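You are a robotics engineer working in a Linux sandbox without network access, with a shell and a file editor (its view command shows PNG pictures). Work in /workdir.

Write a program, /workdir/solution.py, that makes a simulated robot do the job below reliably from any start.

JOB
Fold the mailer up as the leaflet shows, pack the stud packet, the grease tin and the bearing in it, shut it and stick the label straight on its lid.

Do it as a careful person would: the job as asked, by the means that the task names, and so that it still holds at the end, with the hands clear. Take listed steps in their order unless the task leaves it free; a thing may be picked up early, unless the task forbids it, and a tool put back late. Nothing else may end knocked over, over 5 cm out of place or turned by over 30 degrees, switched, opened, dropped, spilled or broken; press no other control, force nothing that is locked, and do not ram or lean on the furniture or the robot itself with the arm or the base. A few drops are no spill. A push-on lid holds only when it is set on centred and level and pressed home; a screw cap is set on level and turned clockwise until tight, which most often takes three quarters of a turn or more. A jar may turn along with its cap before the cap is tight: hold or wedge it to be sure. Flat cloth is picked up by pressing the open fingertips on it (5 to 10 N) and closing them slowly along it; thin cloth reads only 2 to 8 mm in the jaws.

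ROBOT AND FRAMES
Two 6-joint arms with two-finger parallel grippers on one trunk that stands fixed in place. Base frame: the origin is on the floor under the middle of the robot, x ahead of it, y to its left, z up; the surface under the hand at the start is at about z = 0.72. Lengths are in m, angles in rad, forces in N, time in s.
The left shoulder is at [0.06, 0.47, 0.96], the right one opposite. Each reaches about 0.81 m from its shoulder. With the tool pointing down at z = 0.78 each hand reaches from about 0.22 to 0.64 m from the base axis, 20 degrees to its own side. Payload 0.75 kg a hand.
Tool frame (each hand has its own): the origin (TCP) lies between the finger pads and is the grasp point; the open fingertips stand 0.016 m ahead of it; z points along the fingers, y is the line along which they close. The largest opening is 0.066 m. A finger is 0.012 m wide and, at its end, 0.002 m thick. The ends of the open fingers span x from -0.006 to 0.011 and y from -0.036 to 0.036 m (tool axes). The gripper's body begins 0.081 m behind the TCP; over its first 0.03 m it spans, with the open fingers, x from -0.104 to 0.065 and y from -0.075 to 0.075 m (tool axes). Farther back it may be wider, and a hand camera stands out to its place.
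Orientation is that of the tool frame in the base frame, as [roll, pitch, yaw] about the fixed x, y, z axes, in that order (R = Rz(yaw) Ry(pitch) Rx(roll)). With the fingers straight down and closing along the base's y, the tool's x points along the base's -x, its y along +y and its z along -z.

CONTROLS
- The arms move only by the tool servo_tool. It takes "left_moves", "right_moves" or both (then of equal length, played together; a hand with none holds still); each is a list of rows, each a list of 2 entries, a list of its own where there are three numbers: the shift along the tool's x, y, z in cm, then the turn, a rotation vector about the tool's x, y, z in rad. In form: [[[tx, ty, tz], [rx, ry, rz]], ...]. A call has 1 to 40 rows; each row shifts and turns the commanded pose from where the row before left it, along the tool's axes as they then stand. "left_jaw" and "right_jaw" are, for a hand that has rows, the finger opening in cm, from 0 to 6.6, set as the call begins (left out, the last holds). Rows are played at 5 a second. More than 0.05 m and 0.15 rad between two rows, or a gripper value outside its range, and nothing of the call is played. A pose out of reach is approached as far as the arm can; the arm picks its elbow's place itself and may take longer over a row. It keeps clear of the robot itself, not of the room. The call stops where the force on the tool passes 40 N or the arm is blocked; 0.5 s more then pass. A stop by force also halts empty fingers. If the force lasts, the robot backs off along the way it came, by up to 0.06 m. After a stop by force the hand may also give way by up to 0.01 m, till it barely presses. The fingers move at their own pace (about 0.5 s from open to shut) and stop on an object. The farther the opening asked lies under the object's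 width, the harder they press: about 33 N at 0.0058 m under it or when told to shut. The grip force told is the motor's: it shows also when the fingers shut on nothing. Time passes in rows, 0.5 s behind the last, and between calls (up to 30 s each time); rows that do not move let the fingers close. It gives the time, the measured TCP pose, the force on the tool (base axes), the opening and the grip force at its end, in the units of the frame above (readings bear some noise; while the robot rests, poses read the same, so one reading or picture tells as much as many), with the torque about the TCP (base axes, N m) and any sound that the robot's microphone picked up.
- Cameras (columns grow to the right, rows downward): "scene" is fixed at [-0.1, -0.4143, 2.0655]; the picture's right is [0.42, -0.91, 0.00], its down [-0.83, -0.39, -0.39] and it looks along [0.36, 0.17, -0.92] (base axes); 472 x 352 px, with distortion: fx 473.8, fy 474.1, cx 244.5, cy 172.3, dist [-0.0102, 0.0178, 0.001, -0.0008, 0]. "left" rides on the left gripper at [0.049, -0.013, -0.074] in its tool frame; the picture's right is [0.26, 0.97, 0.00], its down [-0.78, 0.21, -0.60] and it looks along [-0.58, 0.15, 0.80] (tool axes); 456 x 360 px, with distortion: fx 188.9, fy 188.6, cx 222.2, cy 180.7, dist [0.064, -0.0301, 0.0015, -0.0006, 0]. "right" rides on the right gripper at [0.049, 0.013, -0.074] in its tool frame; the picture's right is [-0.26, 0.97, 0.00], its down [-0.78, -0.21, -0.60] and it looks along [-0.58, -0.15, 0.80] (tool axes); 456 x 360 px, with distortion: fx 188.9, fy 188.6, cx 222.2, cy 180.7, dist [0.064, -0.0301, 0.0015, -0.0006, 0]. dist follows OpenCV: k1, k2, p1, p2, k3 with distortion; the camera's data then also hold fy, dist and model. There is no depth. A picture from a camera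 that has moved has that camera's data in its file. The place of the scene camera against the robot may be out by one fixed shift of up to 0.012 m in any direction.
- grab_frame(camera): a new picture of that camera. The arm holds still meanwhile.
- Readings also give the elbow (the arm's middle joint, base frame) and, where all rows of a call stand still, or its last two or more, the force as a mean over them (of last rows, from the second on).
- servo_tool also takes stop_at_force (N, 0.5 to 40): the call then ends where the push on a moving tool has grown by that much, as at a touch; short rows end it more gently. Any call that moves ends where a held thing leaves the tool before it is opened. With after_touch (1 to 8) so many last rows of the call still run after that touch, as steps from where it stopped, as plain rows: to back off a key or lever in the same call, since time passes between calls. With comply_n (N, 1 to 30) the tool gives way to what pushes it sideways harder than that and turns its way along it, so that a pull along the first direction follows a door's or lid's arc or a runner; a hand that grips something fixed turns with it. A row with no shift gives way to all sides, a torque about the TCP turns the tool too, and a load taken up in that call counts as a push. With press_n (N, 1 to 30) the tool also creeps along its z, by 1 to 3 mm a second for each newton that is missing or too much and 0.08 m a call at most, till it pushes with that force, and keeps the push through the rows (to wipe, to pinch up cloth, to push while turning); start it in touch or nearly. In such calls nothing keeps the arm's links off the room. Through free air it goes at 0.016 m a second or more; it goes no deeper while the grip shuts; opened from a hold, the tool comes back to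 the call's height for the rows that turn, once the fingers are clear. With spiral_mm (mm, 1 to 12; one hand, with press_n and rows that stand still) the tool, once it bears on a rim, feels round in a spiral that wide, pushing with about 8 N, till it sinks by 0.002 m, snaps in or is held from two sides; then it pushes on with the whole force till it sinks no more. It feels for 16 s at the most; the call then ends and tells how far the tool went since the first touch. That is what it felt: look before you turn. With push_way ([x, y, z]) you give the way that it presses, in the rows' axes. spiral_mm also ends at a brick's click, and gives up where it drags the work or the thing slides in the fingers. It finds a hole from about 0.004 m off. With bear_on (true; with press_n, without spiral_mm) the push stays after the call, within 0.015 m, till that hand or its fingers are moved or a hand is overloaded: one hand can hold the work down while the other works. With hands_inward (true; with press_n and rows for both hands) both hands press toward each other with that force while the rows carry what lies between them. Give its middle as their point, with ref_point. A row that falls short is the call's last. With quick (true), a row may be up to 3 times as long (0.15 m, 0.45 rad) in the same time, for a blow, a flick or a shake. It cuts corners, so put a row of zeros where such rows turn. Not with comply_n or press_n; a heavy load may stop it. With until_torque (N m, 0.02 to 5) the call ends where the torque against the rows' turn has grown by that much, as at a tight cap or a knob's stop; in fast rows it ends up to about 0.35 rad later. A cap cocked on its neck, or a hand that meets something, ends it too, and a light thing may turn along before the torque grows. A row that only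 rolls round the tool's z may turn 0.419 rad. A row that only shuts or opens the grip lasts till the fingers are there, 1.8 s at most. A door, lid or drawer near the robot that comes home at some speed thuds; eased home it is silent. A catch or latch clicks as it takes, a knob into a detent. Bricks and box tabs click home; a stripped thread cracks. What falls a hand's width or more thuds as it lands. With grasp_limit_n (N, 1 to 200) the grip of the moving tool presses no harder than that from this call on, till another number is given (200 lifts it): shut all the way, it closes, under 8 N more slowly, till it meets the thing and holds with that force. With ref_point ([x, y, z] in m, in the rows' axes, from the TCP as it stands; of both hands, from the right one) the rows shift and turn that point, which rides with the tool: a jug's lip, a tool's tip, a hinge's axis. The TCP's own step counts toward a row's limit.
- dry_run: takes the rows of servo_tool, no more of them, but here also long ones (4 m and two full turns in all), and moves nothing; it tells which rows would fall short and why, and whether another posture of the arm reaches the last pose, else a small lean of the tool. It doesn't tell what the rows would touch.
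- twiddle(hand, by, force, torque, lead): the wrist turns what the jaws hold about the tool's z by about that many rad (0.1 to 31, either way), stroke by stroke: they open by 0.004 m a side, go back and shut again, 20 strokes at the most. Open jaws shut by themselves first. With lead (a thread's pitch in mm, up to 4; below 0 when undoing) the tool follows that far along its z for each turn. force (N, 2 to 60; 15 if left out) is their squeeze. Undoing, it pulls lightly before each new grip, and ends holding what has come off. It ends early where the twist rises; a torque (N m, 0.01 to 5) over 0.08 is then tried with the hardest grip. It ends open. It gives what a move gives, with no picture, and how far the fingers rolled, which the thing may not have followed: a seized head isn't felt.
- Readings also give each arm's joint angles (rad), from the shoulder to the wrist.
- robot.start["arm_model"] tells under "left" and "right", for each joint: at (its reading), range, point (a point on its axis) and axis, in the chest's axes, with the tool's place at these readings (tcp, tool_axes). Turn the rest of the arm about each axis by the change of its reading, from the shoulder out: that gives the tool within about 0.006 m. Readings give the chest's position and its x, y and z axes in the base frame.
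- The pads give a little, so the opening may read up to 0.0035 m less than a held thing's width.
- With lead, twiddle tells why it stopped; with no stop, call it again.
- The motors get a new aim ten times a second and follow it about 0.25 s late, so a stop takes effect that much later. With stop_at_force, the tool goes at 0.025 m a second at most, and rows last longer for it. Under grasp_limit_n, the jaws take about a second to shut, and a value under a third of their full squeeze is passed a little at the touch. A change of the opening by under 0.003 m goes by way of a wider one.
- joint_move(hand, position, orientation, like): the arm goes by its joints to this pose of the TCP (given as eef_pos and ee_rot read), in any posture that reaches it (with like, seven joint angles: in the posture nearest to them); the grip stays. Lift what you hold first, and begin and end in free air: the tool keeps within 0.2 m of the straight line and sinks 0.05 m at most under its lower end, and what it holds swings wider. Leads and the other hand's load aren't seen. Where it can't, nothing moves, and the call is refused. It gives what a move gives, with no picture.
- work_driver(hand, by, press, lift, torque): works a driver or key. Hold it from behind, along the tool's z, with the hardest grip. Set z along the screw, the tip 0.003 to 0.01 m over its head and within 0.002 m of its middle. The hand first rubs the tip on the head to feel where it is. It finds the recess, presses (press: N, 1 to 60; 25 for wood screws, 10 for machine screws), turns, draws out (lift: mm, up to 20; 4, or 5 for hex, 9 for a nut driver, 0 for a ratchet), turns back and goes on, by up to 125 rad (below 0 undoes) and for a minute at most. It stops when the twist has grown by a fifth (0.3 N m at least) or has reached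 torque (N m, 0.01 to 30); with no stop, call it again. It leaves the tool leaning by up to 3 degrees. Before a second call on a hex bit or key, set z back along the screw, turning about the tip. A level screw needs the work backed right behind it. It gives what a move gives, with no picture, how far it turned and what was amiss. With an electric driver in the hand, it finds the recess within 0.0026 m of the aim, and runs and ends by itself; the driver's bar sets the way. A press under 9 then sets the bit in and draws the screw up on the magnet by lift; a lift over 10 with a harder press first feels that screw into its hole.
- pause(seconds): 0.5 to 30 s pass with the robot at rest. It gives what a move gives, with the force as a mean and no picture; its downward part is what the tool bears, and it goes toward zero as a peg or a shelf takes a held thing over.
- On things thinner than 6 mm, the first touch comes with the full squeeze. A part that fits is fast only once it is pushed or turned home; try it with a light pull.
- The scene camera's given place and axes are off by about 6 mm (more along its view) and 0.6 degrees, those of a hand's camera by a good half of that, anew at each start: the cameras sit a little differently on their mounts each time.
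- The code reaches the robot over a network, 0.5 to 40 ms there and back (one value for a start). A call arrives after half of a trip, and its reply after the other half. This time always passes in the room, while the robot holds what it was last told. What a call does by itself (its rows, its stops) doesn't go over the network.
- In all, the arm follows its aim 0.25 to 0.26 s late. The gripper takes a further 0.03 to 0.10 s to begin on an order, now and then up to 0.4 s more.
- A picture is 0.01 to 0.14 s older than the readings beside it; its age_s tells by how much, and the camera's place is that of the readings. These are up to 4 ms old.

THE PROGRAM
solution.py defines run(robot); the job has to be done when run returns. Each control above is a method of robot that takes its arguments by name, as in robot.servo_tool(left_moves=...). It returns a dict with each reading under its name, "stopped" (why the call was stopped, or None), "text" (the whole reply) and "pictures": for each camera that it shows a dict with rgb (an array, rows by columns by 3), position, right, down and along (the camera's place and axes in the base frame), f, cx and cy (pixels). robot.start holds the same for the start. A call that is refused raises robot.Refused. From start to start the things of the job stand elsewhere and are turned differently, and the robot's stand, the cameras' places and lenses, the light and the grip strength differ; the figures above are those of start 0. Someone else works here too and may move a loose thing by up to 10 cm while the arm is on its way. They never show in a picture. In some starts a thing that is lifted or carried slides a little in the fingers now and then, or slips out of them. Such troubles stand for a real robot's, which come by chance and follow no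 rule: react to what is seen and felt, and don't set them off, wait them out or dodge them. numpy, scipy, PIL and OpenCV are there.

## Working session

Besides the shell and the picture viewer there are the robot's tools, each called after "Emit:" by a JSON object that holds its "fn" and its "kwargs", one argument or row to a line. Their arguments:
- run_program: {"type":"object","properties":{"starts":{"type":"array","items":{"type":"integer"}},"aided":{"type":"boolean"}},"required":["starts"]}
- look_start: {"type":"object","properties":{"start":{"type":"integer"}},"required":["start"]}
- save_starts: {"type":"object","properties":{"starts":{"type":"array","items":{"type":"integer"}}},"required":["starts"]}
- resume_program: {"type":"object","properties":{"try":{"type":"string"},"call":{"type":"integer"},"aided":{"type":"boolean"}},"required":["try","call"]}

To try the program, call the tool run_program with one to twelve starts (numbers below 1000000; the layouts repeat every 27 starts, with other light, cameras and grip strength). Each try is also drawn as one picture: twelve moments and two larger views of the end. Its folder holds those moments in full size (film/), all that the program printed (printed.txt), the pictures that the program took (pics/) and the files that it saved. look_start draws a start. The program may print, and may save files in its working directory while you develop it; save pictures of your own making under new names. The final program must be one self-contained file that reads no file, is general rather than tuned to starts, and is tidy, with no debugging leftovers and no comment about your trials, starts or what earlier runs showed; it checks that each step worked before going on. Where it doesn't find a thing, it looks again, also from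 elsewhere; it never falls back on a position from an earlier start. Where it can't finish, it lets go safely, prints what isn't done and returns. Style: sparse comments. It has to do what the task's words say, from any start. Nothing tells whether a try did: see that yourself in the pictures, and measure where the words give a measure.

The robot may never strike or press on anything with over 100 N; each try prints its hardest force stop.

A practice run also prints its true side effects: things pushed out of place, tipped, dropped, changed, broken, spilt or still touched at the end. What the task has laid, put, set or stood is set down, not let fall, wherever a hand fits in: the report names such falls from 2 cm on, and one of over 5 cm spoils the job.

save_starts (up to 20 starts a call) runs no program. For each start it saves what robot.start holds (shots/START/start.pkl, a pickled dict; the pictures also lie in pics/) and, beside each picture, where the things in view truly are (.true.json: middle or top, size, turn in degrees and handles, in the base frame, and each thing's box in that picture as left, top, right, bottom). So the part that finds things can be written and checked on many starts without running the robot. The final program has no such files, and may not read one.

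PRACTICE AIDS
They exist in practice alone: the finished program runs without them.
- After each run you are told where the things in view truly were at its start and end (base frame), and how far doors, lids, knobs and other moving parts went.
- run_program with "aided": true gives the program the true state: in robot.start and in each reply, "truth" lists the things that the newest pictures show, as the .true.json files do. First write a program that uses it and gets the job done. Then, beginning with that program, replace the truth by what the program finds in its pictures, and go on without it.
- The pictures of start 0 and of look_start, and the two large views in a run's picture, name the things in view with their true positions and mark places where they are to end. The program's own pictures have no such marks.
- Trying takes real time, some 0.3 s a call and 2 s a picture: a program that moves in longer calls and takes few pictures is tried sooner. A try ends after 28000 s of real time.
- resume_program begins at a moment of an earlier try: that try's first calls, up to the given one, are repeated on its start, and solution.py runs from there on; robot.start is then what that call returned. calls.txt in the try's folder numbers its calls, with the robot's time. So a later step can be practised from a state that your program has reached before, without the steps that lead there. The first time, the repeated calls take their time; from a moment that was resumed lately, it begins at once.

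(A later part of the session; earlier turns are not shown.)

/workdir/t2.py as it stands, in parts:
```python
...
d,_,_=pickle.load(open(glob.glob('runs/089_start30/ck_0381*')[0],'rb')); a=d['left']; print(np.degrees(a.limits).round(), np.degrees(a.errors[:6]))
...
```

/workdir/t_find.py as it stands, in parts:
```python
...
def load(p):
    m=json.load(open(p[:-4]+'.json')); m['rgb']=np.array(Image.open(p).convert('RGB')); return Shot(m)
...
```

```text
truly, at the start (base frame, m): mailer middle [0.296, -0.129, 0.721], turned -111.0 degrees; stud packet middle [0.407, 0.161, 0.728], turned 57.0 degrees; mailer inside top [0.3, -0.131, 0.723], turned -111.0 degrees; grease tin middle [0.496, 0.121, 0.728], turned 176.0 degrees; bearing middle [0.561, 0.008, 0.728], turned 85.0 degrees; label middle [0.362, -0.501, 0.795], turned -84.0 degrees; mailer back wall middle [0.373, -0.159, 0.721], turned to -0.0 degrees (shut 90.0, open 0.0); mailer right back ear middle [0.333, -0.259, 0.721], turned to 0.0 degrees (shut 90.0, open 0.0); mailer right lid wing middle [0.412, -0.28, 0.721], turned to 0.0 degrees (shut 90.0, open 0.0); mailer lid middle [0.448, -0.188, 0.721], turned to -0.0 degrees (shut 90.0, open 0.0); mailer right outer wall middle [0.254, -0.24, 0.721], turned to -0.0 degrees (shut 90.0, open 0.0); mailer right wall top middle [0.241, -0.272, 0.721], turned to -0.0 degrees (shut 90.0, open 0.0); mailer right inner wall middle [0.23, -0.303, 0.721], turned to -0.0 degrees (shut 90.0, open 0.0); mailer left back ear middle [0.41, -0.058, 0.721], turned to 0.0 degrees (shut 90.0, open 0.0); mailer tuck flap middle [0.519, -0.215, 0.721], turned to -0.0 degrees (shut 90.0, open 0.0); mailer left lid wing middle [0.483, -0.095, 0.721], turned to 0.0 degrees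 (shut 90.0, open 0.0)
truly, at the end (base frame, m): label middle [0.346, 0.03, 0.782], turned -87.0 degrees; mailer right wall top middle [0.348, -0.035, 0.782], turned to 94.3 degrees (shut 90.0, open 0.0); mailer left wall top middle [0.339, 0.135, 0.783], turned to 89.2 degrees (shut 90.0, open 0.0); mailer right outer wall middle [0.348, -0.038, 0.752], turned to 89.6 degrees (shut 90.0, open 0.0); mailer left outer wall middle [0.338, 0.139, 0.752], turned to 89.5 degrees (shut 90.0, open 0.0); mailer right lid wing middle [0.349, -0.025, 0.758], turned to 94.5 degrees (shut 90.0, open 0.0); mailer left lid wing middle [0.341, 0.125, 0.758], turned to 94.7 degrees (shut 90.0, open 0.0); mailer right inner wall middle [0.348, -0.031, 0.752], turned to 85.0 degrees (shut 90.0, open 0.0); mailer left inner wall middle [0.339, 0.131, 0.753], turned to 90.1 degrees (shut 90.0, open 0.0); mailer lid middle [0.344, 0.05, 0.78], turned to 91.5 degrees (shut 90.0, open 0.0); mailer back wall middle [0.394, 0.053, 0.752], turned to 91.1 degrees (shut 90.0, open 0.0); mailer tuck flap middle [0.295, 0.047, 0.751], turned to 88.0 degrees (shut 90.0, open 0.0); mailer front wall middle [0.292, 0.047, 0.752], turned to 89.1 degrees (shut 90.0, open 0.0); spacer bush middle [0.358, 0.5, 0.731], turned -90.0 degrees; punch plate middle [0.258, 0.51, 0.746], turned -90.0 degrees; spacer bush middle [0.358, 0.57, 0.731], turned -90.0 degrees
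truly, parts that move: mailer back wall turns from 90 (shut) to 0 (open) degrees: -0 at the start, -0 to 91.3 on the way, 91.1 at the end; mailer right back ear turns from 90 (shut) to 0 (open) degrees: 0 at the start, -5.6 to 160.8 on the way, 89.5 at the end; mailer right lid wing turns from 90 (shut) to 0 (open) degrees: 0 at the start, -6.4 to 172 on the way, 94.5 at the end; mailer lid turns from 90 (shut) to 0 (open) degrees: -0 at the start, -3.1 to 91.6 on the way, 91.5 at the end; mailer right outer wall turns from 90 (shut) to 0 (open) degrees: -0 at the start, -2.1 to 90.6 on the way, 89.6 at the end; mailer right wall top turns from 90 (shut) to 0 (open) degrees: -0 at the start, -0.6 to 96.8 on the way, 94.3 at the end; mailer right inner wall turns from 90 (shut) to 0 (open) degrees: -0 at the start, -0 to 107.5 on the way, 85 at the end; mailer left back ear turns from 90 (shut) to 0 (open) degrees: 0 at the start, -5.6 to 161.7 on the way, 89.5 at the end

start 83: the program ran to its end; ended at 1234 s after 681 calls; force stops 0; side effects: none; picture: runs/100_start83/film.png
truly, at the start (base frame, m): mailer middle [0.304, -0.015, 0.721], turned -96.0 degrees; stud packet middle [0.252, 0.296, 0.728], turned -146.0 degrees; mailer inside top [0.308, -0.015, 0.723], turned -96.0 degrees; grease tin middle [0.475, 0.259, 0.728], turned -122.0 degrees; bearing middle [0.42, 0.137, 0.728], turned 145.0 degrees; label middle [0.411, -0.496, 0.795], turned -84.0 degrees; mailer right back ear middle [0.373, -0.131, 0.721], turned to 0.0 degrees (shut 90.0, open 0.0); mailer right lid wing middle [0.455, -0.131, 0.721], turned to 0.0 degrees (shut 90.0, open 0.0); mailer right outer wall middle [0.291, -0.133, 0.721], turned to -0.0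 degrees (shut 90.0, open 0.0); mailer right wall top middle [0.288, -0.167, 0.721], turned to -0.0 degrees (shut 90.0, open 0.0); mailer right inner wall middle [0.284, -0.2, 0.721], turned to -0.0 degrees (shut 90.0, open 0.0); mailer back wall middle [0.386, -0.024, 0.721], turned to -0.0 degrees (shut 90.0, open 0.0); mailer lid middle [0.466, -0.032, 0.721], turned to -0.0 degrees (shut 90.0, open 0.0); mailer right front ear middle [0.213, -0.113, 0.721], turned to -0.0 degrees (shut 90.0, open 0.0); mailer tuck flap middle [0.542, -0.041, 0.721], turned to -0.0 degrees (shut 90.0, open 0.0); mailer left inner wall middle [0.324, 0.17, 0.721], turned to -0.0 degrees (shut 90.0, open 0.0)
truly, at the end (base frame, m): mailer middle [0.348, 0.055, 0.721], turned -85.0 degrees; label middle [0.351, 0.034, 0.782], turned -86.0 degrees; mailer right wall top middle [0.355, -0.03, 0.782], turned to 94.5 degrees (shut 90.0, open 0.0); mailer left wall top middle [0.341, 0.14, 0.783], turned to 87.9 degrees (shut 90.0, open 0.0); mailer right outer wall middle [0.356, -0.033, 0.752], turned to 89.6 degrees (shut 90.0, open 0.0); mailer right lid wing middle [0.356, -0.019, 0.758], turned to 94.6 degrees (shut 90.0, open 0.0); mailer right inner wall middle [0.355, -0.026, 0.752], turned to 84.8 degrees (shut 90.0, open 0.0); mailer left outer wall middle [0.341, 0.144, 0.752], turned to 89.5 degrees (shut 90.0, open 0.0); mailer left lid wing middle [0.344, 0.13, 0.758], turned to 94.8 degrees (shut 90.0, open 0.0); mailer left inner wall middle [0.341, 0.136, 0.753], turned to 91.4 degrees (shut 90.0, open 0.0); mailer lid middle [0.349, 0.055, 0.78], turned to 91.7 degrees (shut 90.0, open 0.0); mailer back wall middle [0.399, 0.06, 0.752], turned to 91.0 degrees (shut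 90.0, open 0.0); mailer tuck flap middle [0.3, 0.051, 0.751], turned to 87.9 degrees (shut 90.0, open 0.0); mailer front wall middle [0.296, 0.051, 0.752], turned to 89.0 degrees (shut 90.0, open 0.0); spacer bush middle [0.358, 0.5, 0.731], turned -90.0 degrees; punch plate middle [0.258, 0.51, 0.746], turned -90.0 degrees
truly, parts that move: mailer right back ear turns from 90 (shut) to 0 (open) degrees: 0 at the start, -4.7 to 162.1 on the way, 89.5 at the end; mailer right lid wing turns from 90 (shut) to 0 (open) degrees: 0 at the start, -5.5 to 172 on the way, 94.6 at the end; mailer right outer wall turns from 90 (shut) to 0 (open) degrees: -0 at the start, -4.1 to 90.4 on the way, 89.6 at the end; mailer right wall top turns from 90 (shut) to 0 (open) degrees: -0 at the start, -0.9 to 97.8 on the way, 94.5 at the end; mailer right inner wall turns from 90 (shut) to 0 (open) degrees: -0 at the start, -0 to 105.1 on the way, 84.8 at the end; mailer back wall turns from 90 (shut) to 0 (open) degrees: -0 at the start, -0.1 to 91.3 on the way, 91 at the end; mailer lid turns from 90 (shut) to 0 (open) degrees: -0 at the start, -3.1 to 91.7 on the way, 91.7 at the end; mailer right front ear turns from 90 (shut) to 0 (open) degrees: -0 at the start, -8.6 to 172 on the way, 89.5 at the end

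start 91: the program ran to its end; ended at 1186 s after 640 calls; force stops 0; side effects: none; picture: runs/100_start91/film.png
truly, at the start (base frame, m): mailer middle [0.312, -0.095, 0.721], turned -87.0 degrees; stud packet middle [0.451, 0.245, 0.728], turned -46.0 degrees; mailer inside top [0.316, -0.095, 0.723], turned -87.0 degrees; grease tin middle [0.33, 0.248, 0.728], turned 109.0 degrees; bearing middle [0.421, 0.145, 0.728], turned 69.0 degrees; label middle [0.326, -0.479, 0.795], turned -84.0 degrees; mailer right back ear middle [0.398, -0.199, 0.721], turned to 0.0 degrees (shut 90.0, open 0.0); mailer right outer wall middle [0.318, -0.214, 0.721], turned to -0.0 degrees (shut 90.0, open 0.0); mailer right wall top middle [0.32, -0.248, 0.721], turned to -0.0 degrees (shut 90.0, open 0.0); mailer back wall middle [0.394, -0.091, 0.721], turned to -0.0 degrees (shut 90.0, open 0.0); mailer right lid wing middle [0.479, -0.187, 0.721], turned to 0.0 degrees (shut 90.0, open 0.0); mailer right inner wall middle [0.321, -0.281, 0.721], turned to -0.0 degrees (shut 90.0, open 0.0); mailer left inner wall middle [0.303, 0.09, 0.721], turned to -0.0 degrees (shut 90.0, open 0.0); mailer right front ear middle [0.237, -0.207, 0.721], turned to -0.0 degrees (shut 90.0, open 0.0); mailer left wall top middle [0.305, 0.057, 0.721], turned to -0.0 degrees (shut 90.0, open 0.0); mailer lid middle [0.475, -0.087, 0.721], turned to -0.0 degrees (shut 90.0, open 0.0)
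truly, at the end (base frame, m): label middle [0.352, 0.032, 0.782], turned -83.0 degrees; mailer right wall top middle [0.357, -0.032, 0.782], turned to 94.5 degrees (shut 90.0, open 0.0); mailer left wall top middle [0.338, 0.138, 0.783], turned to 89.1 degrees (shut 90.0, open 0.0); mailer right outer wall middle [0.357, -0.035, 0.752], turned to 89.6 degrees (shut 90.0, open 0.0); mailer right lid wing middle [0.358, -0.022, 0.758], turned to 94.8 degrees (shut 90.0, open 0.0); mailer right inner wall middle [0.357, -0.028, 0.752], turned to 84.8 degrees (shut 90.0, open 0.0); mailer left outer wall middle [0.338, 0.141, 0.752], turned to 89.5 degrees (shut 90.0, open 0.0); mailer left lid wing middle [0.341, 0.128, 0.758], turned to 93.6 degrees (shut 90.0, open 0.0); mailer left inner wall middle [0.339, 0.134, 0.753], turned to 90.2 degrees (shut 90.0, open 0.0); mailer lid middle [0.348, 0.053, 0.78], turned to 91.8 degrees (shut 90.0, open 0.0); mailer back wall middle [0.398, 0.059, 0.752], turned to 90.8 degrees (shut 90.0, open 0.0); mailer tuck flap middle [0.299, 0.048, 0.751], turned to 87.7 degrees (shut 90.0, open 0.0); mailer front wall middle [0.296, 0.047, 0.752], turned to 89.1 degrees (shut 90.0, open 0.0); spacer bush middle [0.358, 0.5, 0.731], turned -90.0 degrees; punch plate middle [0.258, 0.51, 0.746], turned -90.0 degrees; label feeder middle [0.371, -0.473, 0.757], turned -84.0 degrees
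truly, parts that move: mailer right back ear turns from 90 (shut) to 0 (open) degrees: 0 at the start, -4.6 to 150.3 on the way, 89.5 at the end; mailer right outer wall turns from 90 (shut) to 0 (open) degrees: -0 at the start, -3.7 to 90.5 on the way, 89.6 at the end; mailer right wall top turns from 90 (shut) to 0 (open) degrees: -0 at the start, -0.6 to 97.4 on the way, 94.5 at the end; mailer back wall turns from 90 (shut) to 0 (open) degrees: -0 at the start, -0 to 91.3 on the way, 90.8 at the end; mailer right lid wing turns from 90 (shut) to 0 (open) degrees: 0 at the start, -5.8 to 172 on the way, 94.8 at the end; mailer right inner wall turns from 90 (shut) to 0 (open) degrees: -0 at the start, -0 to 104.4 on the way, 84.8 at the end; mailer left inner wall turns from 90 (shut) to 0 (open) degrees: -0 at the start, -0 to 110.3 on the way, 90.2 at the end; mailer right front ear turns from 90 (shut) to 0 (open) degrees: -0 at the start, -11.1 to 172 on the way, 89.4 at the end
```

```bash
cd /workdir && cp solution.py old/solution_100.py; cat lg.sh pn.py mont.py inside.py; ls runs/100_start89; grep -n "joint_move" runs/100_start89/calls.txt | head -20; tail -5 runs/100_start89/calls.txt | cut -c1-300
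```

```text
#!/bin/bash
# lg.sh RUN_START first last
awk -v a=$2 -v b=$3 '{ if (match($0,/^#[0-9]+/)) n=substr($0,2,RLENGTH-1)+0; if (n>=a && n<=b) print }' /workdir/runs/$1/log.txt | cut -c1-${W:-170}
import sys,glob,re
# picture files of the given calls
run=sys.argv[1]; L=[l for l in open(f'runs/{run}/calls.txt')]; G=[int(l.split()[0]) for l in L if 'grab_frame' in l]
P=sorted(glob.glob(f'runs/{run}/pics/*.png'),key=lambda p:int(re.findall(r'(\d+)_[a-z]+\.png',p)[0])); P=[p for p in P if '/000_' not in p]
print(*[P[min(range(len(G)),key=lambda i:abs(G[i]-int(c)))] for c in sys.argv[2:]] if len(P)==len(G) else (len(P),len(G)))
import sys,glob,cv2,numpy as np,os
# usage: mont.py out cols scale files...
def mont(out,files,cols=3,scale=1.0):
    ims=[]
    for f in files:
        im=cv2.imread(f) if isinstance(f,str) else f
        if isinstance(f,str):
            if 'left' in os.path.basename(f) or 'right' in os.path.basename(f): im=im[::-1,::-1].copy()
        im=cv2.resize(im,None,fx=scale,fy=scale,interpolation=cv2.INTER_CUBIC if scale>=1 else cv2.INTER_AREA)
        if isinstance(f,str): cv2.putText(im,os.path.basename(f)[:-4],(3,14),0,0.5,(0,255,255),1)
        ims.append(im)
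    H=max(i.shape[0] for i in ims);W=max(i.shape[1] for i in ims)
    rows=(len(ims)+cols-1)//cols
    o=np.zeros((rows*H,cols*W,3),np.uint8)
    for k,i in enumerate(ims): o[k//cols*H:k//cols*H+i.shape[0],k%cols*W:k%cols*W+i.shape[1]]=i
    cv2.imwrite(out,o)
if __name__=='__main__':
    mont(sys.argv[1],sys.argv[4:],int(sys.argv[2]),float(sys.argv[3]))
"""inside.py RUN: last look into the open box and last look at the label of every try"""
import sys,glob,json,numpy as np
from PIL import Image,ImageDraw
dirs=sorted(glob.glob(f'runs/{sys.argv[1]}_*')); W,H=228,180; cols=6 if len(dirs)>10 else 5
out=Image.new('RGB',(W*cols,H*2*((len(dirs)-1)//cols+1)))
for i,d in enumerate(dirs):
    fs=sorted(glob.glob(d+'/pics/*_left.png')); M=[json.load(open(f[:-4]+'.json')) for f in fs]
    ins=[f for f,m in zip(fs,M) if m['along'][0]>.05 and abs(m['along'][1])<.3 and m['along'][2]<-.8 and .85<m['position'][2]<.95 and -.03<m['position'][1]<.13 or abs(m['along'][0])<.3 and m['along'][2]<-.93 and .88<m['position'][2]<.95 and -.03<m['position'][1]<.13 and .3<m['position'][0]<.38]
    for k,f in enumerate((ins[-1] if ins else fs[-1],fs[-1])):
        im=Image.open(f).convert('RGB').crop((76,40,380,280) if k==0 else (46,20,410,308)).resize((W,H)); ImageDraw.Draw(im).text((3,3),d.split('_')[1],fill='yellow'); out.paste(im,(W*(i%cols),H*(2*(i//cols)+k)))
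out.save('v/inside.png')
calls.txt
film
film.png
pics
printed.txt
solution.py
1:1 0.8 s joint_move
2:2 1.5 s joint_move
525:525 975.6 s joint_move
528:528 978.5 s joint_move
625:625 1166.9 s joint_move
628:628 1169.7 s joint_move
704:704 1310.1 s joint_move
707:707 1312.9 s joint_move
761:761 1402.1 s joint_move
764:764 1404.9 s joint_move
761 1402.1 s joint_move
762 1403.5 s servo_tool
763 1404.2 s servo_tool
764 1404.9 s joint_move
765 1408.5 s servo_tool
```

View /workdir/runs/100_start89/film.png

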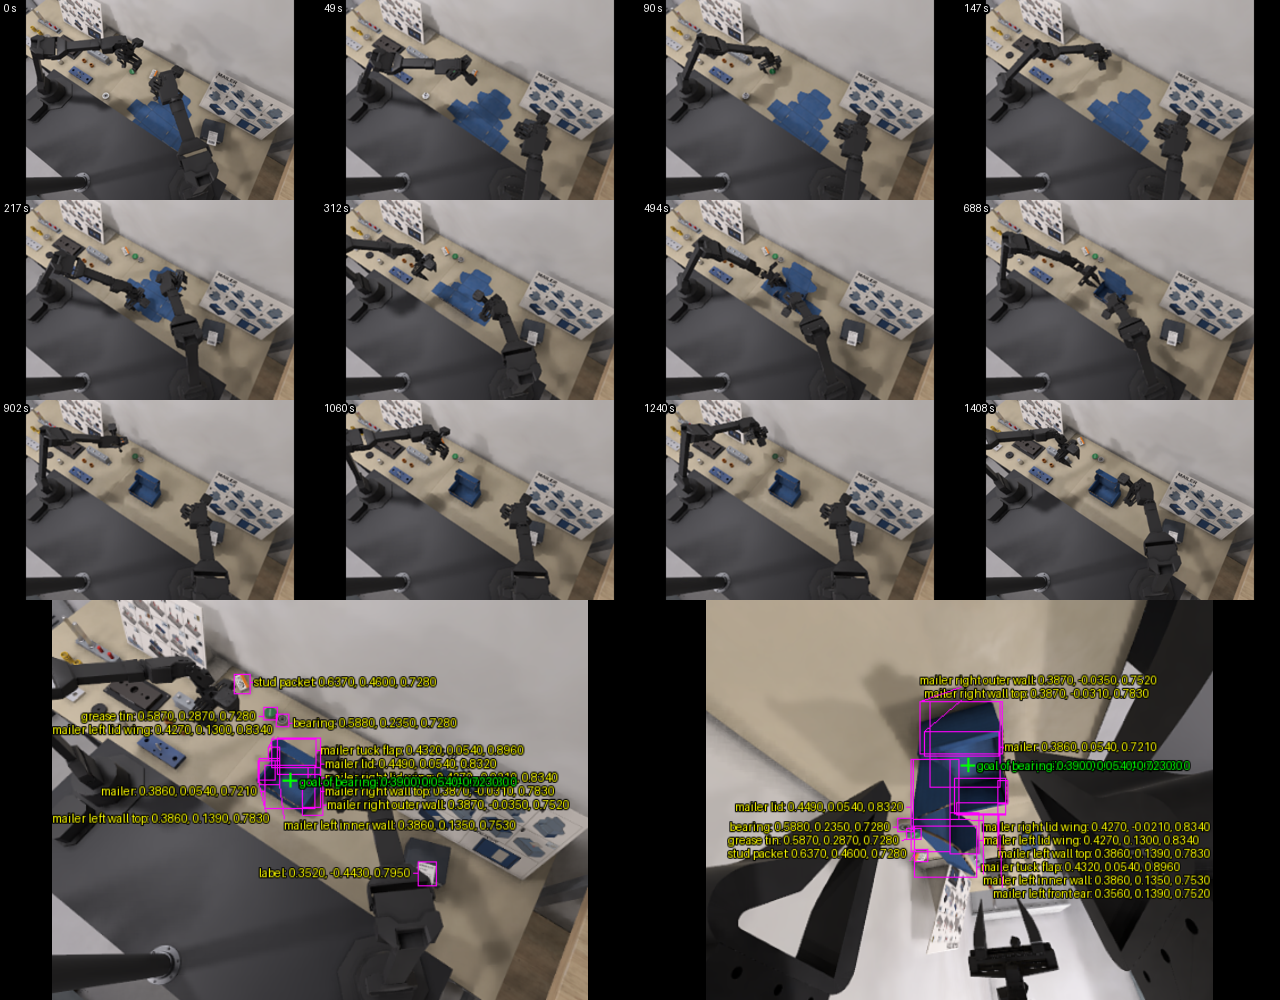

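```bash
cd /workdir && cat src/a_core.py src/c_bench.py
```

```text
"""Fold the mailer, pack it, shut it and label it.

Lengths are in mm and z counts from the table top. A hand's pose is
(x, y, z, lean_x, lean_y, spin, push_x, push_y, push_z): where its fingertips are, how far the
fingers lean from straight down and are turned about the vertical, in degrees, and the force in N
with which they are to push. The mailer's axes are u along its length and v from front to back.
"""
from contextlib import suppress
from copy import copy
from itertools import product

import cv2
import numpy as np
from scipy.ndimage import gaussian_filter1d
from scipy.optimize import least_squares
from scipy.spatial.distance import cdist

TABLE = 720.0
STAND_X, STAND_Z, WALL_X = 177.0, 113.0, 650.0
TIP = np.array([2.5, 0.0, 16.0])
JOINTS = [0, 1, 3, 4, 5, 6]
FRICTION = np.array([5.0, 11.0, 7.5, 3.5, 3.0, 5.0]) / 1000
STIFFNESS = np.array([100, 250, 240, 50, 150, 40]) * 1000.0
DOWN = np.diag([-1.0, 1.0, -1.0])
U, V, Z = np.eye(3)
# Spread of an arm's errors: joint zeros, base shift and tilt, link lengths, camera shift and turn.
SPREAD = np.r_[[0.015] * 3, [0.05] * 3, [5.0] * 3, [0.006] * 2, [3.0] * 2, [4.0] * 3, [0.006] * 3]
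# Boxes round one half of the hand, from its fingertips: rail, camera, bracket and wrist.
HAND = np.array([[(-24, 0, -120), (18, 75, -97)], [(0, 0, -110), (63, 23, -84)], [(-110, 0, -146), (0, 22, -94)], [(-30, 0, -240), (30, 35, -120)]])


class Failed(Exception):
    pass


class Slipped(Failed):
    pass


def turn(vector):
    return cv2.Rodrigues(np.asarray(vector, float))[0]


def turn_of(rotation):
    skew = np.array([rotation[2, 1] - rotation[1, 2], rotation[0, 2] - rotation[2, 0], rotation[1, 0] - rotation[0, 1]])
    if np.trace(rotation) > 2.9999:
        return skew / 2
    return cv2.Rodrigues(np.ascontiguousarray(rotation))[0].ravel()


def frame(position=(0, 0, 0), rotation=np.eye(3)):
    result = np.eye(4)
    result[:3, :3], result[:3, 3] = rotation, position
    return result


def flat(x, y, yaw):
    return frame((x, y, 0), turn((0, 0, np.radians(yaw))))


def nudge(six):
    return frame(six[:3], turn(six[3:]))


def inverse(a):
    return frame(-a[:3, 3] @ a[:3, :3], a[:3, :3].T)


def carry(a, points):
    return np.asarray(points, float) @ a[:3, :3].T + a[:3, 3]


def heading(degrees):
    return np.array([np.cos(np.radians(degrees)), np.sin(np.radians(degrees))])


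def bearing(vector):
    return np.degrees(np.arctan2(vector[1], vector[0]))


def wrap(degrees, period=360):
    return (degrees + period / 2) % period - period / 2


def pose_frame(pose):
    lean_x, lean_y, spin = np.radians(pose[3:6])
    return frame(pose[:3], turn((lean_y, -lean_x, 0)) @ turn((0, 0, spin)) @ DOWN)


def full(pose):
    return np.r_[pose, np.zeros(9 - len(pose))]


def shifted(pose, *by):
    return full(pose) + full(by)


def raised(pose, by):
    return shifted(pose, 0, 0, by)


def backed(pose, by):
    return shifted(pose, *(-by * pose_frame(pose)[:3, 2]))


def poses(path):
    return [full(pose) for pose in ([path] if np.isscalar(path[0]) else path)]


def pushing(pose, *force):
    return np.r_[pose[:6], force]


def frame_pose(a, near):
    """The pose of a fingertip frame, with the spin that lies nearest to near."""
    lean = a[:2, 2] * np.arccos(np.clip(-a[2, 2], -1, 1)) / max(np.hypot(*a[:2, 2]), 1e-9)
    spin = bearing(-turn((-lean[1], lean[0], 0)) @ a[:3, 0])
    return np.r_[a[:3, 3], np.degrees(lean), near + wrap(spin - near), 0, 0, 0]


def swing(point, axis, degrees):
    rotation = turn(np.asarray(axis) * np.radians(degrees))
    return frame(point - rotation @ point, rotation)


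def swung(pose, point, axis, degrees):
    return frame_pose(swing(point, axis, degrees) @ pose_frame(pose), pose[5])


def placed(place, pose):
    """A pose given in the axes of a thing at place = (x, y, yaw), in the table's axes."""
    a, pose = flat(*place), full(pose)
    return np.r_[carry(a, pose[:3]), a[:2, :2] @ pose[3:5], pose[5] + place[2], a[:3, :3] @ pose[6:]]


def relative(place, pose):
    return placed((*inverse(flat(*place))[:2, 3], -place[2]), pose)


def clearance(pose, points, opening=66):
    """How far the hand with its tapering fingers stays from these points."""
    x, y, z = carry(inverse(pose_frame(pose)), points).T
    local, out = np.c_[x, abs(y), z][:, None], abs(y) - opening / 2
    fingers = np.max([0.14 * z - 5 - x, x - np.minimum(5.5 - 0.4 * z, 33), -out, out - np.minimum(2 - 0.44 * z, 28), z, -97 - z], 0)
    return min(fingers.min(), np.maximum(HAND[:, 0] - local, local - HAND[:, 1]).max(-1).min())


def mirrored(pose):
    return full(pose) * (-1, 1, 1, -1, 1, -1, -1, 1, 1) + full((0, 0, 0, 0, 0, 180))


def squared(axes):
    u, _, v = np.linalg.svd(np.array(axes).T)
    return u @ v


def camera_frame(picture):
    return frame(np.array(picture["position"]) * 1000 - (0, 0, TABLE), squared([picture[key] for key in ("right", "down", "along")]))


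class Arm:
    """One arm's kinematics, its calibrated errors and what it was last told."""

    def __init__(self, name, start):
        model = start["arm_model"][name]
        chest = np.array(start["chest position"]) * 1000 - (0, 0, TABLE)
        self.name = name
        self.side = -1 if name == "left" else 1
        self.zero = np.array(model["at"])[JOINTS]
        self.limits = np.array(model["range"])[JOINTS]
        self.points = np.array(model["point"])[JOINTS] * 1000 + chest
        axes = np.array(model["axis"])[JOINTS]
        self.axes = axes / np.linalg.norm(axes, axis=1)[:, None]
        self.home = frame(np.array(model["tcp"]) * 1000 + chest, squared(model["tool_axes"]))
        self.errors = np.zeros(len(SPREAD))
        self.read(start)
        self.restart()
        self.mount = inverse(self.reading) @ camera_frame(start["pictures"][name])

    def chain(self, q):
        a, points, axes = np.eye(4), [], []
        for point, axis, angle in zip(self.points, self.axes, q - self.zero):
            points.append(carry(a, point))
            axes.append(a[:3, :3] @ axis)
            rotation = turn(axis * angle)
            a = a @ frame(point - rotation @ point, rotation)
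        return a @ self.home, np.array(points), np.array(axes)

    def tool(self, q, errors=None):
        """Where the tool truly is at these joint readings."""
        e = self.errors if errors is None else errors
        a, p, _ = self.chain(q + e[:6])
        a[:3, 3] += (e[11] * (p[2] - p[1]) + e[12] * (p[4] - p[2])) / 300 - p[1]
        return frame(p[1] + e[6:9], turn((e[9], e[10], 0))) @ a

    def solve(self, goal, q, errors=None):
        q = q.copy()
        for _ in range(40):
            a = self.tool(q, errors)
            miss = np.r_[goal[:3, 3] - a[:3, 3], 300 * turn_of(goal[:3, :3] @ a[:3, :3].T)]
            if np.abs(miss).max() < 0.03:
                break
            _, points, axes = self.chain(q)
            jacobian = np.hstack([np.cross(axes, a[:3, 3] - points), 300 * axes])
            step = np.linalg.solve(jacobian @ jacobian.T + 20 * np.eye(6), jacobian @ miss)
            q = np.clip(q + step / max(1, np.abs(step).max() / 0.3), *self.limits.T)
        return q, np.abs(miss).max()

    def joints_for(self, pose, q):
        return self.solve(pose_frame(pose) @ frame(-TIP), q)

    def overreach(self, pose):
        return np.linalg.norm(backed(pose, 216)[:3] - self.points[1]) - 594

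    def drawn_in(self, pose):
        """The pose, brought toward the shoulder if it lies near the end of the arm's reach."""
        return shifted(pose, *(heading(bearing(self.points[1] - pose[:3])) * max(self.overreach(pose) + 10, 0)))

    def sag(self, q, push):
        """How far the joints yield to the arm's weight and to the hand's push."""
        a, p, axes = self.chain(q)
        wrist = np.cross(axes, p[4] - p)[:, 2]
        tool = np.cross(axes, a[:3, 3] - p)
        return (wrist * (0, 25, 34, 0, 0, 0) + tool[:, 2] * (0, 16, 6, 20, 0, 0)) * 1e-6 + tool @ push / STIFFNESS

    def read(self, reply):
        roll, pitch, yaw = reply[self.name + "_ee_rot"]
        rotation = turn((0, 0, yaw)) @ turn((0, pitch, 0)) @ turn((roll, 0, 0))
        self.reading = frame(np.array(reply[self.name + "_eef_pos"]) * 1000 - (0, 0, TABLE), rotation)
        angles = np.array(reply[self.name + "_joint angles"])[JOINTS]
        self.q = self.solve(self.reading, angles, 0 * SPREAD)[0]
        self.force = np.array(reply[self.name + "_ft_force"])
        self.opening = reply[self.name + "_opening"] * 1000

    def restart(self):
        """Take the measured pose as the commanded one."""
        self.command = self.reading
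        self.aim_q = self.q
        self.way = np.zeros(6)
        self.trim = np.zeros(6)
        self.aim = self.pose()

    def pose(self):
        return frame_pose(self.tool(self.q) @ frame(TIP), np.degrees(self.side * (self.q[0] - self.q[5])))

    def lag(self):
        return np.linalg.norm((self.pose() - self.aim)[:3])

    def step_to(self, pose, q):
        """The step of the command that brings the soft joints to q, leading them by their sag and friction."""
        self.trim *= np.exp(-np.abs(q - self.aim_q) / 0.2)
        self.way = np.clip(self.way + (q - self.aim_q) / 0.001, -1, 1)
        self.aim, self.aim_q = pose, q
        before = self.command
        self.command = self.chain(q + self.sag(q, pose[6:]) + FRICTION * self.way + self.trim)[0]
        return inverse(before) @ self.command


class Hands:
    """Moves both arms along paths of poses."""

    def __init__(self, robot):
        self.robot = robot
        self.left, self.right = self.arms = [Arm(name, robot.start) for name in ("left", "right")]
        self.reply = robot.start
        self.clicks = 0

    def call(self, control, **arguments):
        try:
            self.reply = getattr(self.robot, control)(**arguments)
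        except self.robot.Refused as reason:
            raise Failed(reason) from None
        self.clicks += "click" in str(self.reply.get("heard"))
        for arm in self.arms:
            arm.read(self.reply)
        return self.reply

    def other(self, arm):
        return self.left if arm is self.right else self.right

    def plan(self, paths, pace):
        """Poses and joints row by row, in step for all the arms given."""
        plans = {arm: [(arm.aim, arm.aim_q)] for arm in paths}
        for leg in range(max(map(len, paths.values()))):
            ends = {arm: (plans[arm][-1][0], path[min(leg, len(path) - 1)]) for arm, path in paths.items()}
            count = max(max(np.linalg.norm((b - a)[:3]) / pace, np.linalg.norm((b - a)[3:6]) / 6.5, 1) for a, b in ends.values())
            for arm, (a, b) in ends.items():
                for pose in np.linspace(a, b, int(np.ceil(count)) + 1)[1:]:
                    q, miss = arm.joints_for(pose, plans[arm][-1][1])
                    if miss > 2 or q[4] < 0.15:
                        raise Failed(f"the {arm.name} hand can't reach {np.round(pose[:6])}")
                    plans[arm].append((pose, q))
        return {arm: rows[1:] for arm, rows in plans.items()}

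    def admits(self, arm, path):
        """Whether the robot would follow this path without meeting its own body."""
        twin = copy(arm)
        steps = [twin.step_to(*target) for target in self.plan({arm: poses(path)}, 60)[arm]]
        rows = [[(step[:3, 3] / 10).tolist(), turn_of(step[:3, :3]).tolist()] for step in steps]
        return "short" not in self.robot.dry_run(**{arm.name + "_moves": rows})["text"]

    def move(self, paths, pace=30, jaws=None, **options):
        """Follow the paths at pace mm a row. Tells whether a stop that was asked for ended it."""
        jaws = jaws or {}
        plans = self.plan({arm: poses(paths.get(arm, arm.aim)) for arm in [*paths, *jaws]}, pace)
        options.update({arm.name + "_jaw": min(opening, 66) / 10 for arm, opening in jaws.items()})
        rows = {arm: [] for arm in plans}
        for targets in zip(*plans.values()):
            travel = max(np.abs(q - arm.aim_q).max() for arm, (_, q) in zip(plans, targets))
            steps = [arm.step_to(*target) for arm, target in zip(plans, targets)]
            steps = [(step[:3, 3] / 10, turn_of(step[:3, :3])) for step in steps]
            parts = 1 + int(max(max(np.linalg.norm(t) / 4.9, np.linalg.norm(r) / 0.148, travel / 0.17) for t, r in steps))
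            for arm, (t, r) in zip(plans, steps):
                rows[arm] += [[(t @ turn(r * k / parts) / parts).tolist(), (r / parts).tolist()] for k in range(parts)]
        for first in range(0, max(map(len, rows.values())), 40):
            reply = self.call("servo_tool", **options, **{arm.name + "_moves": rows[arm][first:first + 40] for arm in rows})
            if reply["stopped"] or "short" in reply["text"]:
                for arm in plans:
                    arm.restart()
                if reply["stopped"] and "stop_at_force" in options:
                    return True
                reason = reply["stopped"] or "a hand fell short of its aim"
                raise Slipped(reason) if "left the tool" in reason else Failed(reason)
        return False

    def settle(self, arm, within=0.8, tries=3):
        """Trim the command until the fingertips are at their aim."""
        for _ in range(tries):
            if arm.lag() < within:
                break
            miss = arm.aim_q - arm.q
            wrong = np.abs(miss) > (0.001, 0.001, 0.0015, 0.003, 0.003, 0.01)
            arm.trim += miss * (wrong & (miss * arm.way > 0))
            arm.way = np.where(wrong, np.sign(miss), arm.way)
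            self.move({arm: arm.aim})

    def anchor(self, arm, pose):
        """Go to a pose by an absolute order, so that the commanded pose is known."""
        q = self.plan({arm: [full(pose)]}, 60)[arm][-1][1]
        goal = arm.chain(q)[0]
        angles = [np.arctan2(goal[2, 1], goal[2, 2]), -np.arcsin(goal[2, 0]), np.arctan2(goal[1, 0], goal[0, 0])]
        self.call("joint_move", hand=arm.name, position=((goal[:3, 3] + (0, 0, TABLE)) / 1000).tolist(),
                  orientation=[float(a) for a in angles], like=np.insert(q, 2, 0).tolist())
        arm.restart()
        if not self.reply["stopped"]:
            arm.command, arm.aim, arm.aim_q = goal, full(pose), q
from b_sight import *

VIEWS = [(220, 20, 140, -50, 20, 70), (70, -50, 190, -30, -20, 80), (120, -20, 60, -40, -30, 110), (130, -50, 120, -40, 0, 220),
         (145, 5, 80, -48, -26, 210), (210, 0, 80, 0, 30, 210), (140, 120, 130, 0, 10, 260), (180, 100, 170, 20, 20, 190)]
WATCH, FROM_FRONT, FROM_LOW = (190, 0, 150, -20, 0, 180), (120, -70, 170, -14, 12, 140), (180, 0, 100, -68, 0, 180)
STATION, NEAR_STATION, LID_STATION = np.array([(380.0, 10, -90), (320, 44, -90), (386, 58, -90)])
HEIGHTS = {"label": 75}
STAND = np.vstack([grid([x], np.arange(-700, 701, 10), z)[0] for x, z in [(STAND_X - 15 * k, STAND_Z) for k in range(6)] + [(STAND_X, z) for z in (53, 73, 93)]])


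class Bench(Hands):
    """The hands with their cameras, and what is known of the things on the table."""

    def __init__(self, robot):
        super().__init__(robot)
        self.mailer = Mailer((330, -100, -90))
        self.station = STATION
        self.places, self.sightings, self.things = [], [], {}

    def shoot(self, *arms):
        self.move({arm: [arm.aim] * 2 for arm in arms})
        return [Shot(self.robot.grab_frame(camera=arm.name)["pictures"][arm.name], arm) for arm in arms]

    def work(self, paths, pace=30, jaws=None, place=None, **options):
        """Follow paths in the mailer's axes. They are written for the right hand; the left takes their mirror image."""
        place = self.mailer.place if place is None else place
        self.move({arm: [placed(place, p if arm is self.right else mirrored(p)) for p in poses(path)] for arm, path in paths.items()}, pace, jaws, **options)

    def go(self, arm, path, pace=30, jaw=None, **options):
        self.work({arm: path}, pace, None if jaw is None else {arm: jaw}, **options)

    def both(self, path, pace=30, jaw=None, **options):
        self.work(dict.fromkeys(self.arms, path), pace, None if jaw is None else dict.fromkeys(self.arms, jaw), **options)

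    def grip(self, arm, opening, limit=200):
        self.move({}, jaws={arm: opening}, grasp_limit_n=limit)

    def wait(self, seconds):
        self.call("pause", seconds=seconds)

    def adjust(self, sightings):
        """Fit the arms' errors and the blank's places to the sightings."""
        count = len(SPREAD)

        def unpack(state):
            return dict(zip(self.arms, state[:2 * count].reshape(2, -1) * SPREAD)), state[2 * count:].reshape(-1, 3)

        def misfit(state):
            errors, places = unpack(state)
            misses = []
            for shot, series, camera, weight in sightings:
                a = inverse(flat(*places[series]) @ camera) @ shot.camera(errors[shot.arm])
                misses.append(weight @ np.r_[a[:3, 3], turn_of(a[:3, :3])])
            return np.r_[np.ravel(misses), state[:2 * count]]

        state = np.r_[self.left.errors / SPREAD, self.right.errors / SPREAD, np.ravel(self.places)]
        for scale in (30, 3):
            state = least_squares(misfit, state, loss="soft_l1", f_scale=scale, x_scale="jac", max_nfev=15).x
        errors, places = unpack(state)
        self.places, self.mailer.place = list(places), places[-1]
        for arm in self.arms:
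            arm.errors = errors[arm]
        return misfit(state)

    def align(self, shift):
        for arm in self.arms:
            arm.errors[6] += shift
        self.mailer.place = self.mailer.place + (shift, 0, 0)

    def calibrate(self, place, lift):
        """Picture the flat blank from many sides to learn where the hands truly are."""
        known = [arm.errors for arm in self.arms]
        for higher in (0, 25, 50):
            shots = []
            for view in VIEWS:
                self.both(raised(view, lift + higher), place=place)
                shots += self.shoot(*self.arms)
            self.mailer.locate(shots)
            series, rough = len(self.places), []
            self.places.append(self.mailer.place)
            for shot in shots:
                alone = Mailer(self.mailer.place)
                alone.hunt([shot], 54, 12, 6)
                rough.append((shot, alone.sighting(shot, (16, 10, 6, 3))))
            self.adjust(self.sightings + [(shot, series, *seen) for shot, seen in rough if seen])
            fine = [(shot, series, *seen) for shot in shots if (seen := self.mailer.sighting(shot, (5, 3, 3)))]
            if all(sum(shot.arm is arm for shot, *_ in fine) >= 5 for arm in self.arms):
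                self.sightings += fine
                self.adjust(self.sightings)
                self.align(STAND_X - stand_edge(shots))
                return
            self.left.errors, self.right.errors = known
        raise Failed("the flat mailer wasn't seen well enough")

    def begin(self):
        for arm in self.arms:
            self.anchor(arm, shifted(arm.aim, 0, 0, max(10, 240 - arm.aim[2])))
        self.both((220, 0, 260, 0, 0, 90), jaw=66, place=(320, -90, -90))
        self.calibrate((320, -90, -90), 60)

    def look(self, *hinges, among=({},), arms=None, views=()):
        """Find the mailer again, with the angles of its hinges; those named may be far from what was expected."""
        arms, mailer = arms or self.arms, self.mailer
        for span, lift in ((16, 0), (120, 0), (120, 70)):
            x, y, yaw = mailer.place
            place, shots = (np.clip(x, 280, 400), np.clip(y, -200, 200), yaw if abs(yaw + 90) < 15 else -90), []
            try:
                for view in (*views, WATCH):
                    self.work(dict.fromkeys(arms, [raised(WATCH, lift), raised(view, lift)]), jaws=dict.fromkeys(arms, 66), place=place)
                    shots += self.shoot(*arms)
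            except Failed:
                if len(arms) == 1:
                    raise
                self.recover()
                continue
            mailer.hunt(shots, span, span / 4)
            mailer.gauge(shots, among)
            for hinge in hinges:
                mailer.gauge(shots, [{hinge: angle} for angle in range(-5, 126, 5)])
            if mailer.fit(shots, [name for name, angle in mailer.folds.items() if (angle or name in hinges) and name not in mailer.fixed]) > 0.6:
                return shots
        raise Failed("the mailer wasn't found")

    def notice(self, shot, name, xs, ys):
        """Note where a thing shows. A grazing view counts only if it shows the thing clearly elsewhere."""
        height = HEIGHTS.get(name, 17)
        score, place = spot(shot, name, xs, ys, frame(height * Z))
        ray = shot.camera()[:3, 3] - (*place[:2], height)
        slant = np.hypot(*ray[:2]) / ray[2]
        if score > 0.7 and (slant < 1.5 or np.linalg.norm((place - self.things.get(name, 0))[:2]) > 3 + 5 * slant):
            self.things[name] = place
        return score > 0.7

    def notice_again(self, shot, name):
        return self.notice(shot, name, *(self.things[name][:2, None] + (-120, 120)))

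    def survey(self, names, views, xs, ys):
        """Look down from one place after another until all these things have been seen."""
        for x, y, z in views:
            arm = self.left if y > 0 else self.right
            self.travel(arm, (x, y, z, 0, 0, 0))
            shot, = self.shoot(arm)
            names = [name for name in names if not self.notice(shot, name, xs, np.clip((y - 250, y + 250), *ys))]
            if not names:
                return
        raise Failed(f"the {names[0]} wasn't found")

    def route(self, arm, pose):
        """A path to the pose that passes over all that stands on the table."""
        top = max(np.vstack(self.mailer.bodies())[:, 2].max() + 20, 110)
        return [arm.drawn_in(backed(p, max(top - p[2], 0) / max(-pose_frame(p)[2, 2], 0.8))) for p in (arm.aim, pose)] + [full(pose)]

    def retire(self, arm):
        self.move({arm: self.route(arm, (330, -300 * arm.side, 200, 0, 0, 0))})

    def travel(self, arm, pose, jaw=66):
        other = self.other(arm)
        if other.side * other.aim[1] > -180 and arm.side * (pose[1] - other.aim[1]) > -300:
            self.retire(other)
        self.move({arm: self.route(arm, pose)}, jaws={arm: jaw})

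    def recover(self):
        """Let go and draw both hands back into free air."""
        for arm in self.arms:
            with suppress(Failed):
                self.grip(arm, arm.opening + 14)
        for arm in self.arms:
            for way in (backed, raised):
                with suppress(Failed):
                    self.move({arm: arm.drawn_in(way(pushing(arm.aim, 0, 0, 0), np.clip(240 - arm.aim[2], 0, 50)))}, 12)
            with suppress(Failed):
                self.anchor(arm, arm.drawn_in(raised(arm.aim, 10)))

    def achieve(self, what, step, done, tries=3):
        """Repeat a step until done() sees that it has worked."""
        for _ in range(tries):
            try:
                step()
            except Failed:
                self.recover()
            if done():
                return
        raise Failed(what)
```

```bash
cd /workdir && sed -n 478,530p runs/100_start89/calls.txt | awk '{printf "%s:%s:%s ", $1,$2,substr($4,1,5)}'; echo; python3 - <<'P'
import glob,json,re
run='100_start89'
L=[l for l in open(f'runs/{run}/calls.txt')]; G=[(int(l.split()[0]),l.split()[1]) for l in L if 'grab_frame' in l]
P=sorted(glob.glob(f'runs/{run}/pics/*.png'),key=lambda p:int(re.findall(r'(\d+)_[a-z]+\.png',p)[0])); P=[p for p in P if '/000_' not in p]
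print(len(G),len(P))
for g,p in zip(G,P):
    if 470<g[0]<640 or 40<g[0]<110:
        m=json.load(open(p[:-4]+'.json')); print(g,p.split('/')[-1],[round(v*1000) for v in m['position']],[round(v,2) for v in m['along']])
P
```

```text
478:876.6:servo 479:877.6:servo 480:877.6:grab_ 481:880.8:servo 482:881.8:servo 483:881.8:grab_ 484:885.6:servo 485:886.6:servo 486:886.6:grab_ 487:893.7:servo 488:902.3:servo 489:910.4:servo 490:911.3:servo 491:911.3:grab_ 492:912.8:servo 493:917.9:servo 494:918.8:servo 495:918.9:grab_ 496:922.5:servo 497:923.4:servo 498:923.4:grab_ 499:926.9:servo 500:927.9:servo 501:927.9:grab_ 502:931.2:servo 503:932.1:servo 504:932.2:grab_ 505:936.1:servo 506:937.0:servo 507:937.0:grab_ 508:944.4:servo 509:952.9:servo 510:961.0:servo 511:962.0:servo 512:962.0:grab_ 513:964.3:servo 514:965.2:servo 515:965.2:grab_ 516:966.8:servo 517:967.8:servo 518:967.8:grab_ 519:969.1:servo 520:970.2:servo 521:971.1:servo 522:971.9:servo 523:973.4:servo 524:974.9:servo 525:975.6:joint 526:977.0:servo 527:977.7:servo 528:978.5:joint 529:982.6:servo 530:983.5:servo 
184 184
(41, '55.8') 048_left.png [224, 50, 1016] [0.6, 0.16, -0.78]
(44, '61.1') 052_left.png [451, 61, 890] [0.71, 0.31, -0.64]
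(47, '64.5') 055_left.png [469, 61, 829] [0.71, 0.3, -0.64]
(50, '67.1') 059_left.png [475, 63, 805] [0.71, 0.3, -0.64]
(57, '80.9') 067_left.png [512, 325, 937] [0.18, 0.6, -0.78]
(60, '85.2') 071_left.png [462, 170, 905] [0.19, 0.59, -0.78]
(63, '88.5') 074_left.png [462, 174, 841] [0.2, 0.59, -0.78]
(66, '91.1') 078_left.png [462, 175, 815] [0.19, 0.59, -0.78]
(73, '107.8') 086_left.png [550, 323, 939] [-0.32, -0.46, -0.83]
(76, '112.7') 090_left.png [340, 283, 878] [-0.79, -0.24, -0.56]
(79, '115.9') 093_left.png [318, 283, 815] [-0.8, -0.24, -0.55]
(83, '125.5') 099_left.png [224, 52, 1017] [0.61, 0.16, -0.78]
(86, '129.5') 102_left.png [236, 245, 909] [0.38, 0.16, -0.91]
(89, '132.9') 106_left.png [217, 245, 846] [0.38, 0.16, -0.91]
(92, '135.6') 109_left.png [209, 245, 825] [0.38, 0.16, -0.91]
(99, '150.4') 117_left.png [545, 268, 939] [-0.27, -0.49, -0.83]
(102, '155.8') 121_left.png [293, 132, 941] [0.08, -0.82, -0.57]
(103, '155.8') 122_right.png [237, -392, 938] [0.22, 0.78, -0.58]
(474, '868.8') 522_left.png [221, 51, 1018] [0.61, 0.16, -0.78]
(477, '873.2') 525_left.png [382, 53, 1026] [0.61, 0.17, -0.77]
(480, '877.6') 528_left.png [386, 236, 1017] [0.6, 0.18, -0.78]
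(483, '881.8') 531_left.png [220, 235, 1017] [0.61, 0.16, -0.78]
(486, '886.6') 534_left.png [436, 364, 1007] [0.6, 0.18, -0.78]
(491, '911.3') 540_left.png [570, 434, 923] [-0.04, -0.45, -0.89]
(495, '918.9') 544_left.png [221, 50, 1018] [0.61, 0.15, -0.78]
(498, '923.4') 547_left.png [380, 53, 1024] [0.61, 0.17, -0.77]
(501, '927.9') 550_left.png [388, 237, 1018] [0.6, 0.18, -0.78]
(504, '932.2') 553_left.png [224, 234, 1018] [0.61, 0.16, -0.78]
(507, '937.0') 556_left.png [436, 366, 1008] [0.6, 0.18, -0.78]
(512, '962.0') 562_left.png [572, 432, 919] [-0.05, -0.45, -0.89]
(515, '965.2') 565_left.png [578, 439, 857] [-0.04, -0.45, -0.89]
(518, '967.8') 568_left.png [578, 443, 830] [-0.06, -0.45, -0.89]
(531, '983.5') 581_left.png [335, 61, 933] [-0.16, -0.15, -0.98]
(535, '990.0') 585_left.png [372, 316, 941] [0.16, -0.8, -0.58]
(536, '990.0') 586_right.png [375, -214, 939] [0.14, 0.8, -0.58]
(540, '1001.2') 590_left.png [224, 52, 1016] [0.61, 0.16, -0.78]
(543, '1005.6') 594_left.png [382, 52, 1020] [0.61, 0.17, -0.77]
(546, '1010.1') 597_left.png [387, 234, 1012] [0.6, 0.18, -0.78]
(549, '1014.2') 600_left.png [226, 236, 1017] [0.6, 0.16, -0.78]
(552, '1019.0') 603_left.png [439, 367, 1002] [0.59, 0.18, -0.78]
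(558, '1044.9') 609_left.png [571, 429, 915] [-0.05, -0.44, -0.9]
(562, '1052.5') 613_left.png [221, 53, 1015] [0.61, 0.16, -0.78]
(565, '1056.9') 616_left.png [383, 53, 1022] [0.61, 0.17, -0.78]
(568, '1061.4') 620_left.png [387, 232, 1017] [0.6, 0.18, -0.78]
(571, '1065.6') 623_left.png [224, 234, 1017] [0.6, 0.17, -0.78]
(574, '1070.4') 626_left.png [437, 367, 1005] [0.6, 0.18, -0.78]
(579, '1095.4') 631_left.png [574, 429, 916] [-0.05, -0.45, -0.89]
(583, '1103.0') 635_left.png [222, 50, 1016] [0.61, 0.16, -0.78]
(586, '1107.7') 638_left.png [384, 53, 1021] [0.61, 0.17, -0.77]
(589, '1112.2') 641_left.png [389, 233, 1012] [0.6, 0.18, -0.78]
(592, '1116.5') 645_left.png [226, 235, 1015] [0.6, 0.17, -0.78]
(595, '1121.2') 648_left.png [438, 366, 1001] [0.6, 0.18, -0.78]
(598, '1125.9') 651_left.png [304, 142, 1002] [0.6, 0.16, -0.78]
(601, '1130.6') 654_left.png [207, 337, 1004] [0.6, 0.17, -0.78]
(604, '1135.5') 657_right.png [386, -92, 1014] [0.59, -0.19, -0.79]
(607, '1139.8') 660_right.png [225, -90, 1009] [0.6, -0.18, -0.78]
(611, '1146.6') 664_left.png [188, 143, 1000] [0.61, 0.16, -0.78]
(614, '1150.6') 667_left.png [186, -7, 1002] [0.6, 0.16, -0.78]
(617, '1156.0') 670_left.png [437, 146, 983] [0.61, 0.17, -0.78]
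(620, '1161.2') 673_left.png [309, 284, 983] [0.6, 0.17, -0.78]
(631, '1178.2') 685_left.png [334, 58, 935] [-0.16, -0.15, -0.98]
(635, '1184.7') 689_left.png [371, 316, 941] [0.16, -0.8, -0.58]
(636, '1184.7') 690_right.png [374, -215, 939] [0.14, 0.8, -0.58]
```

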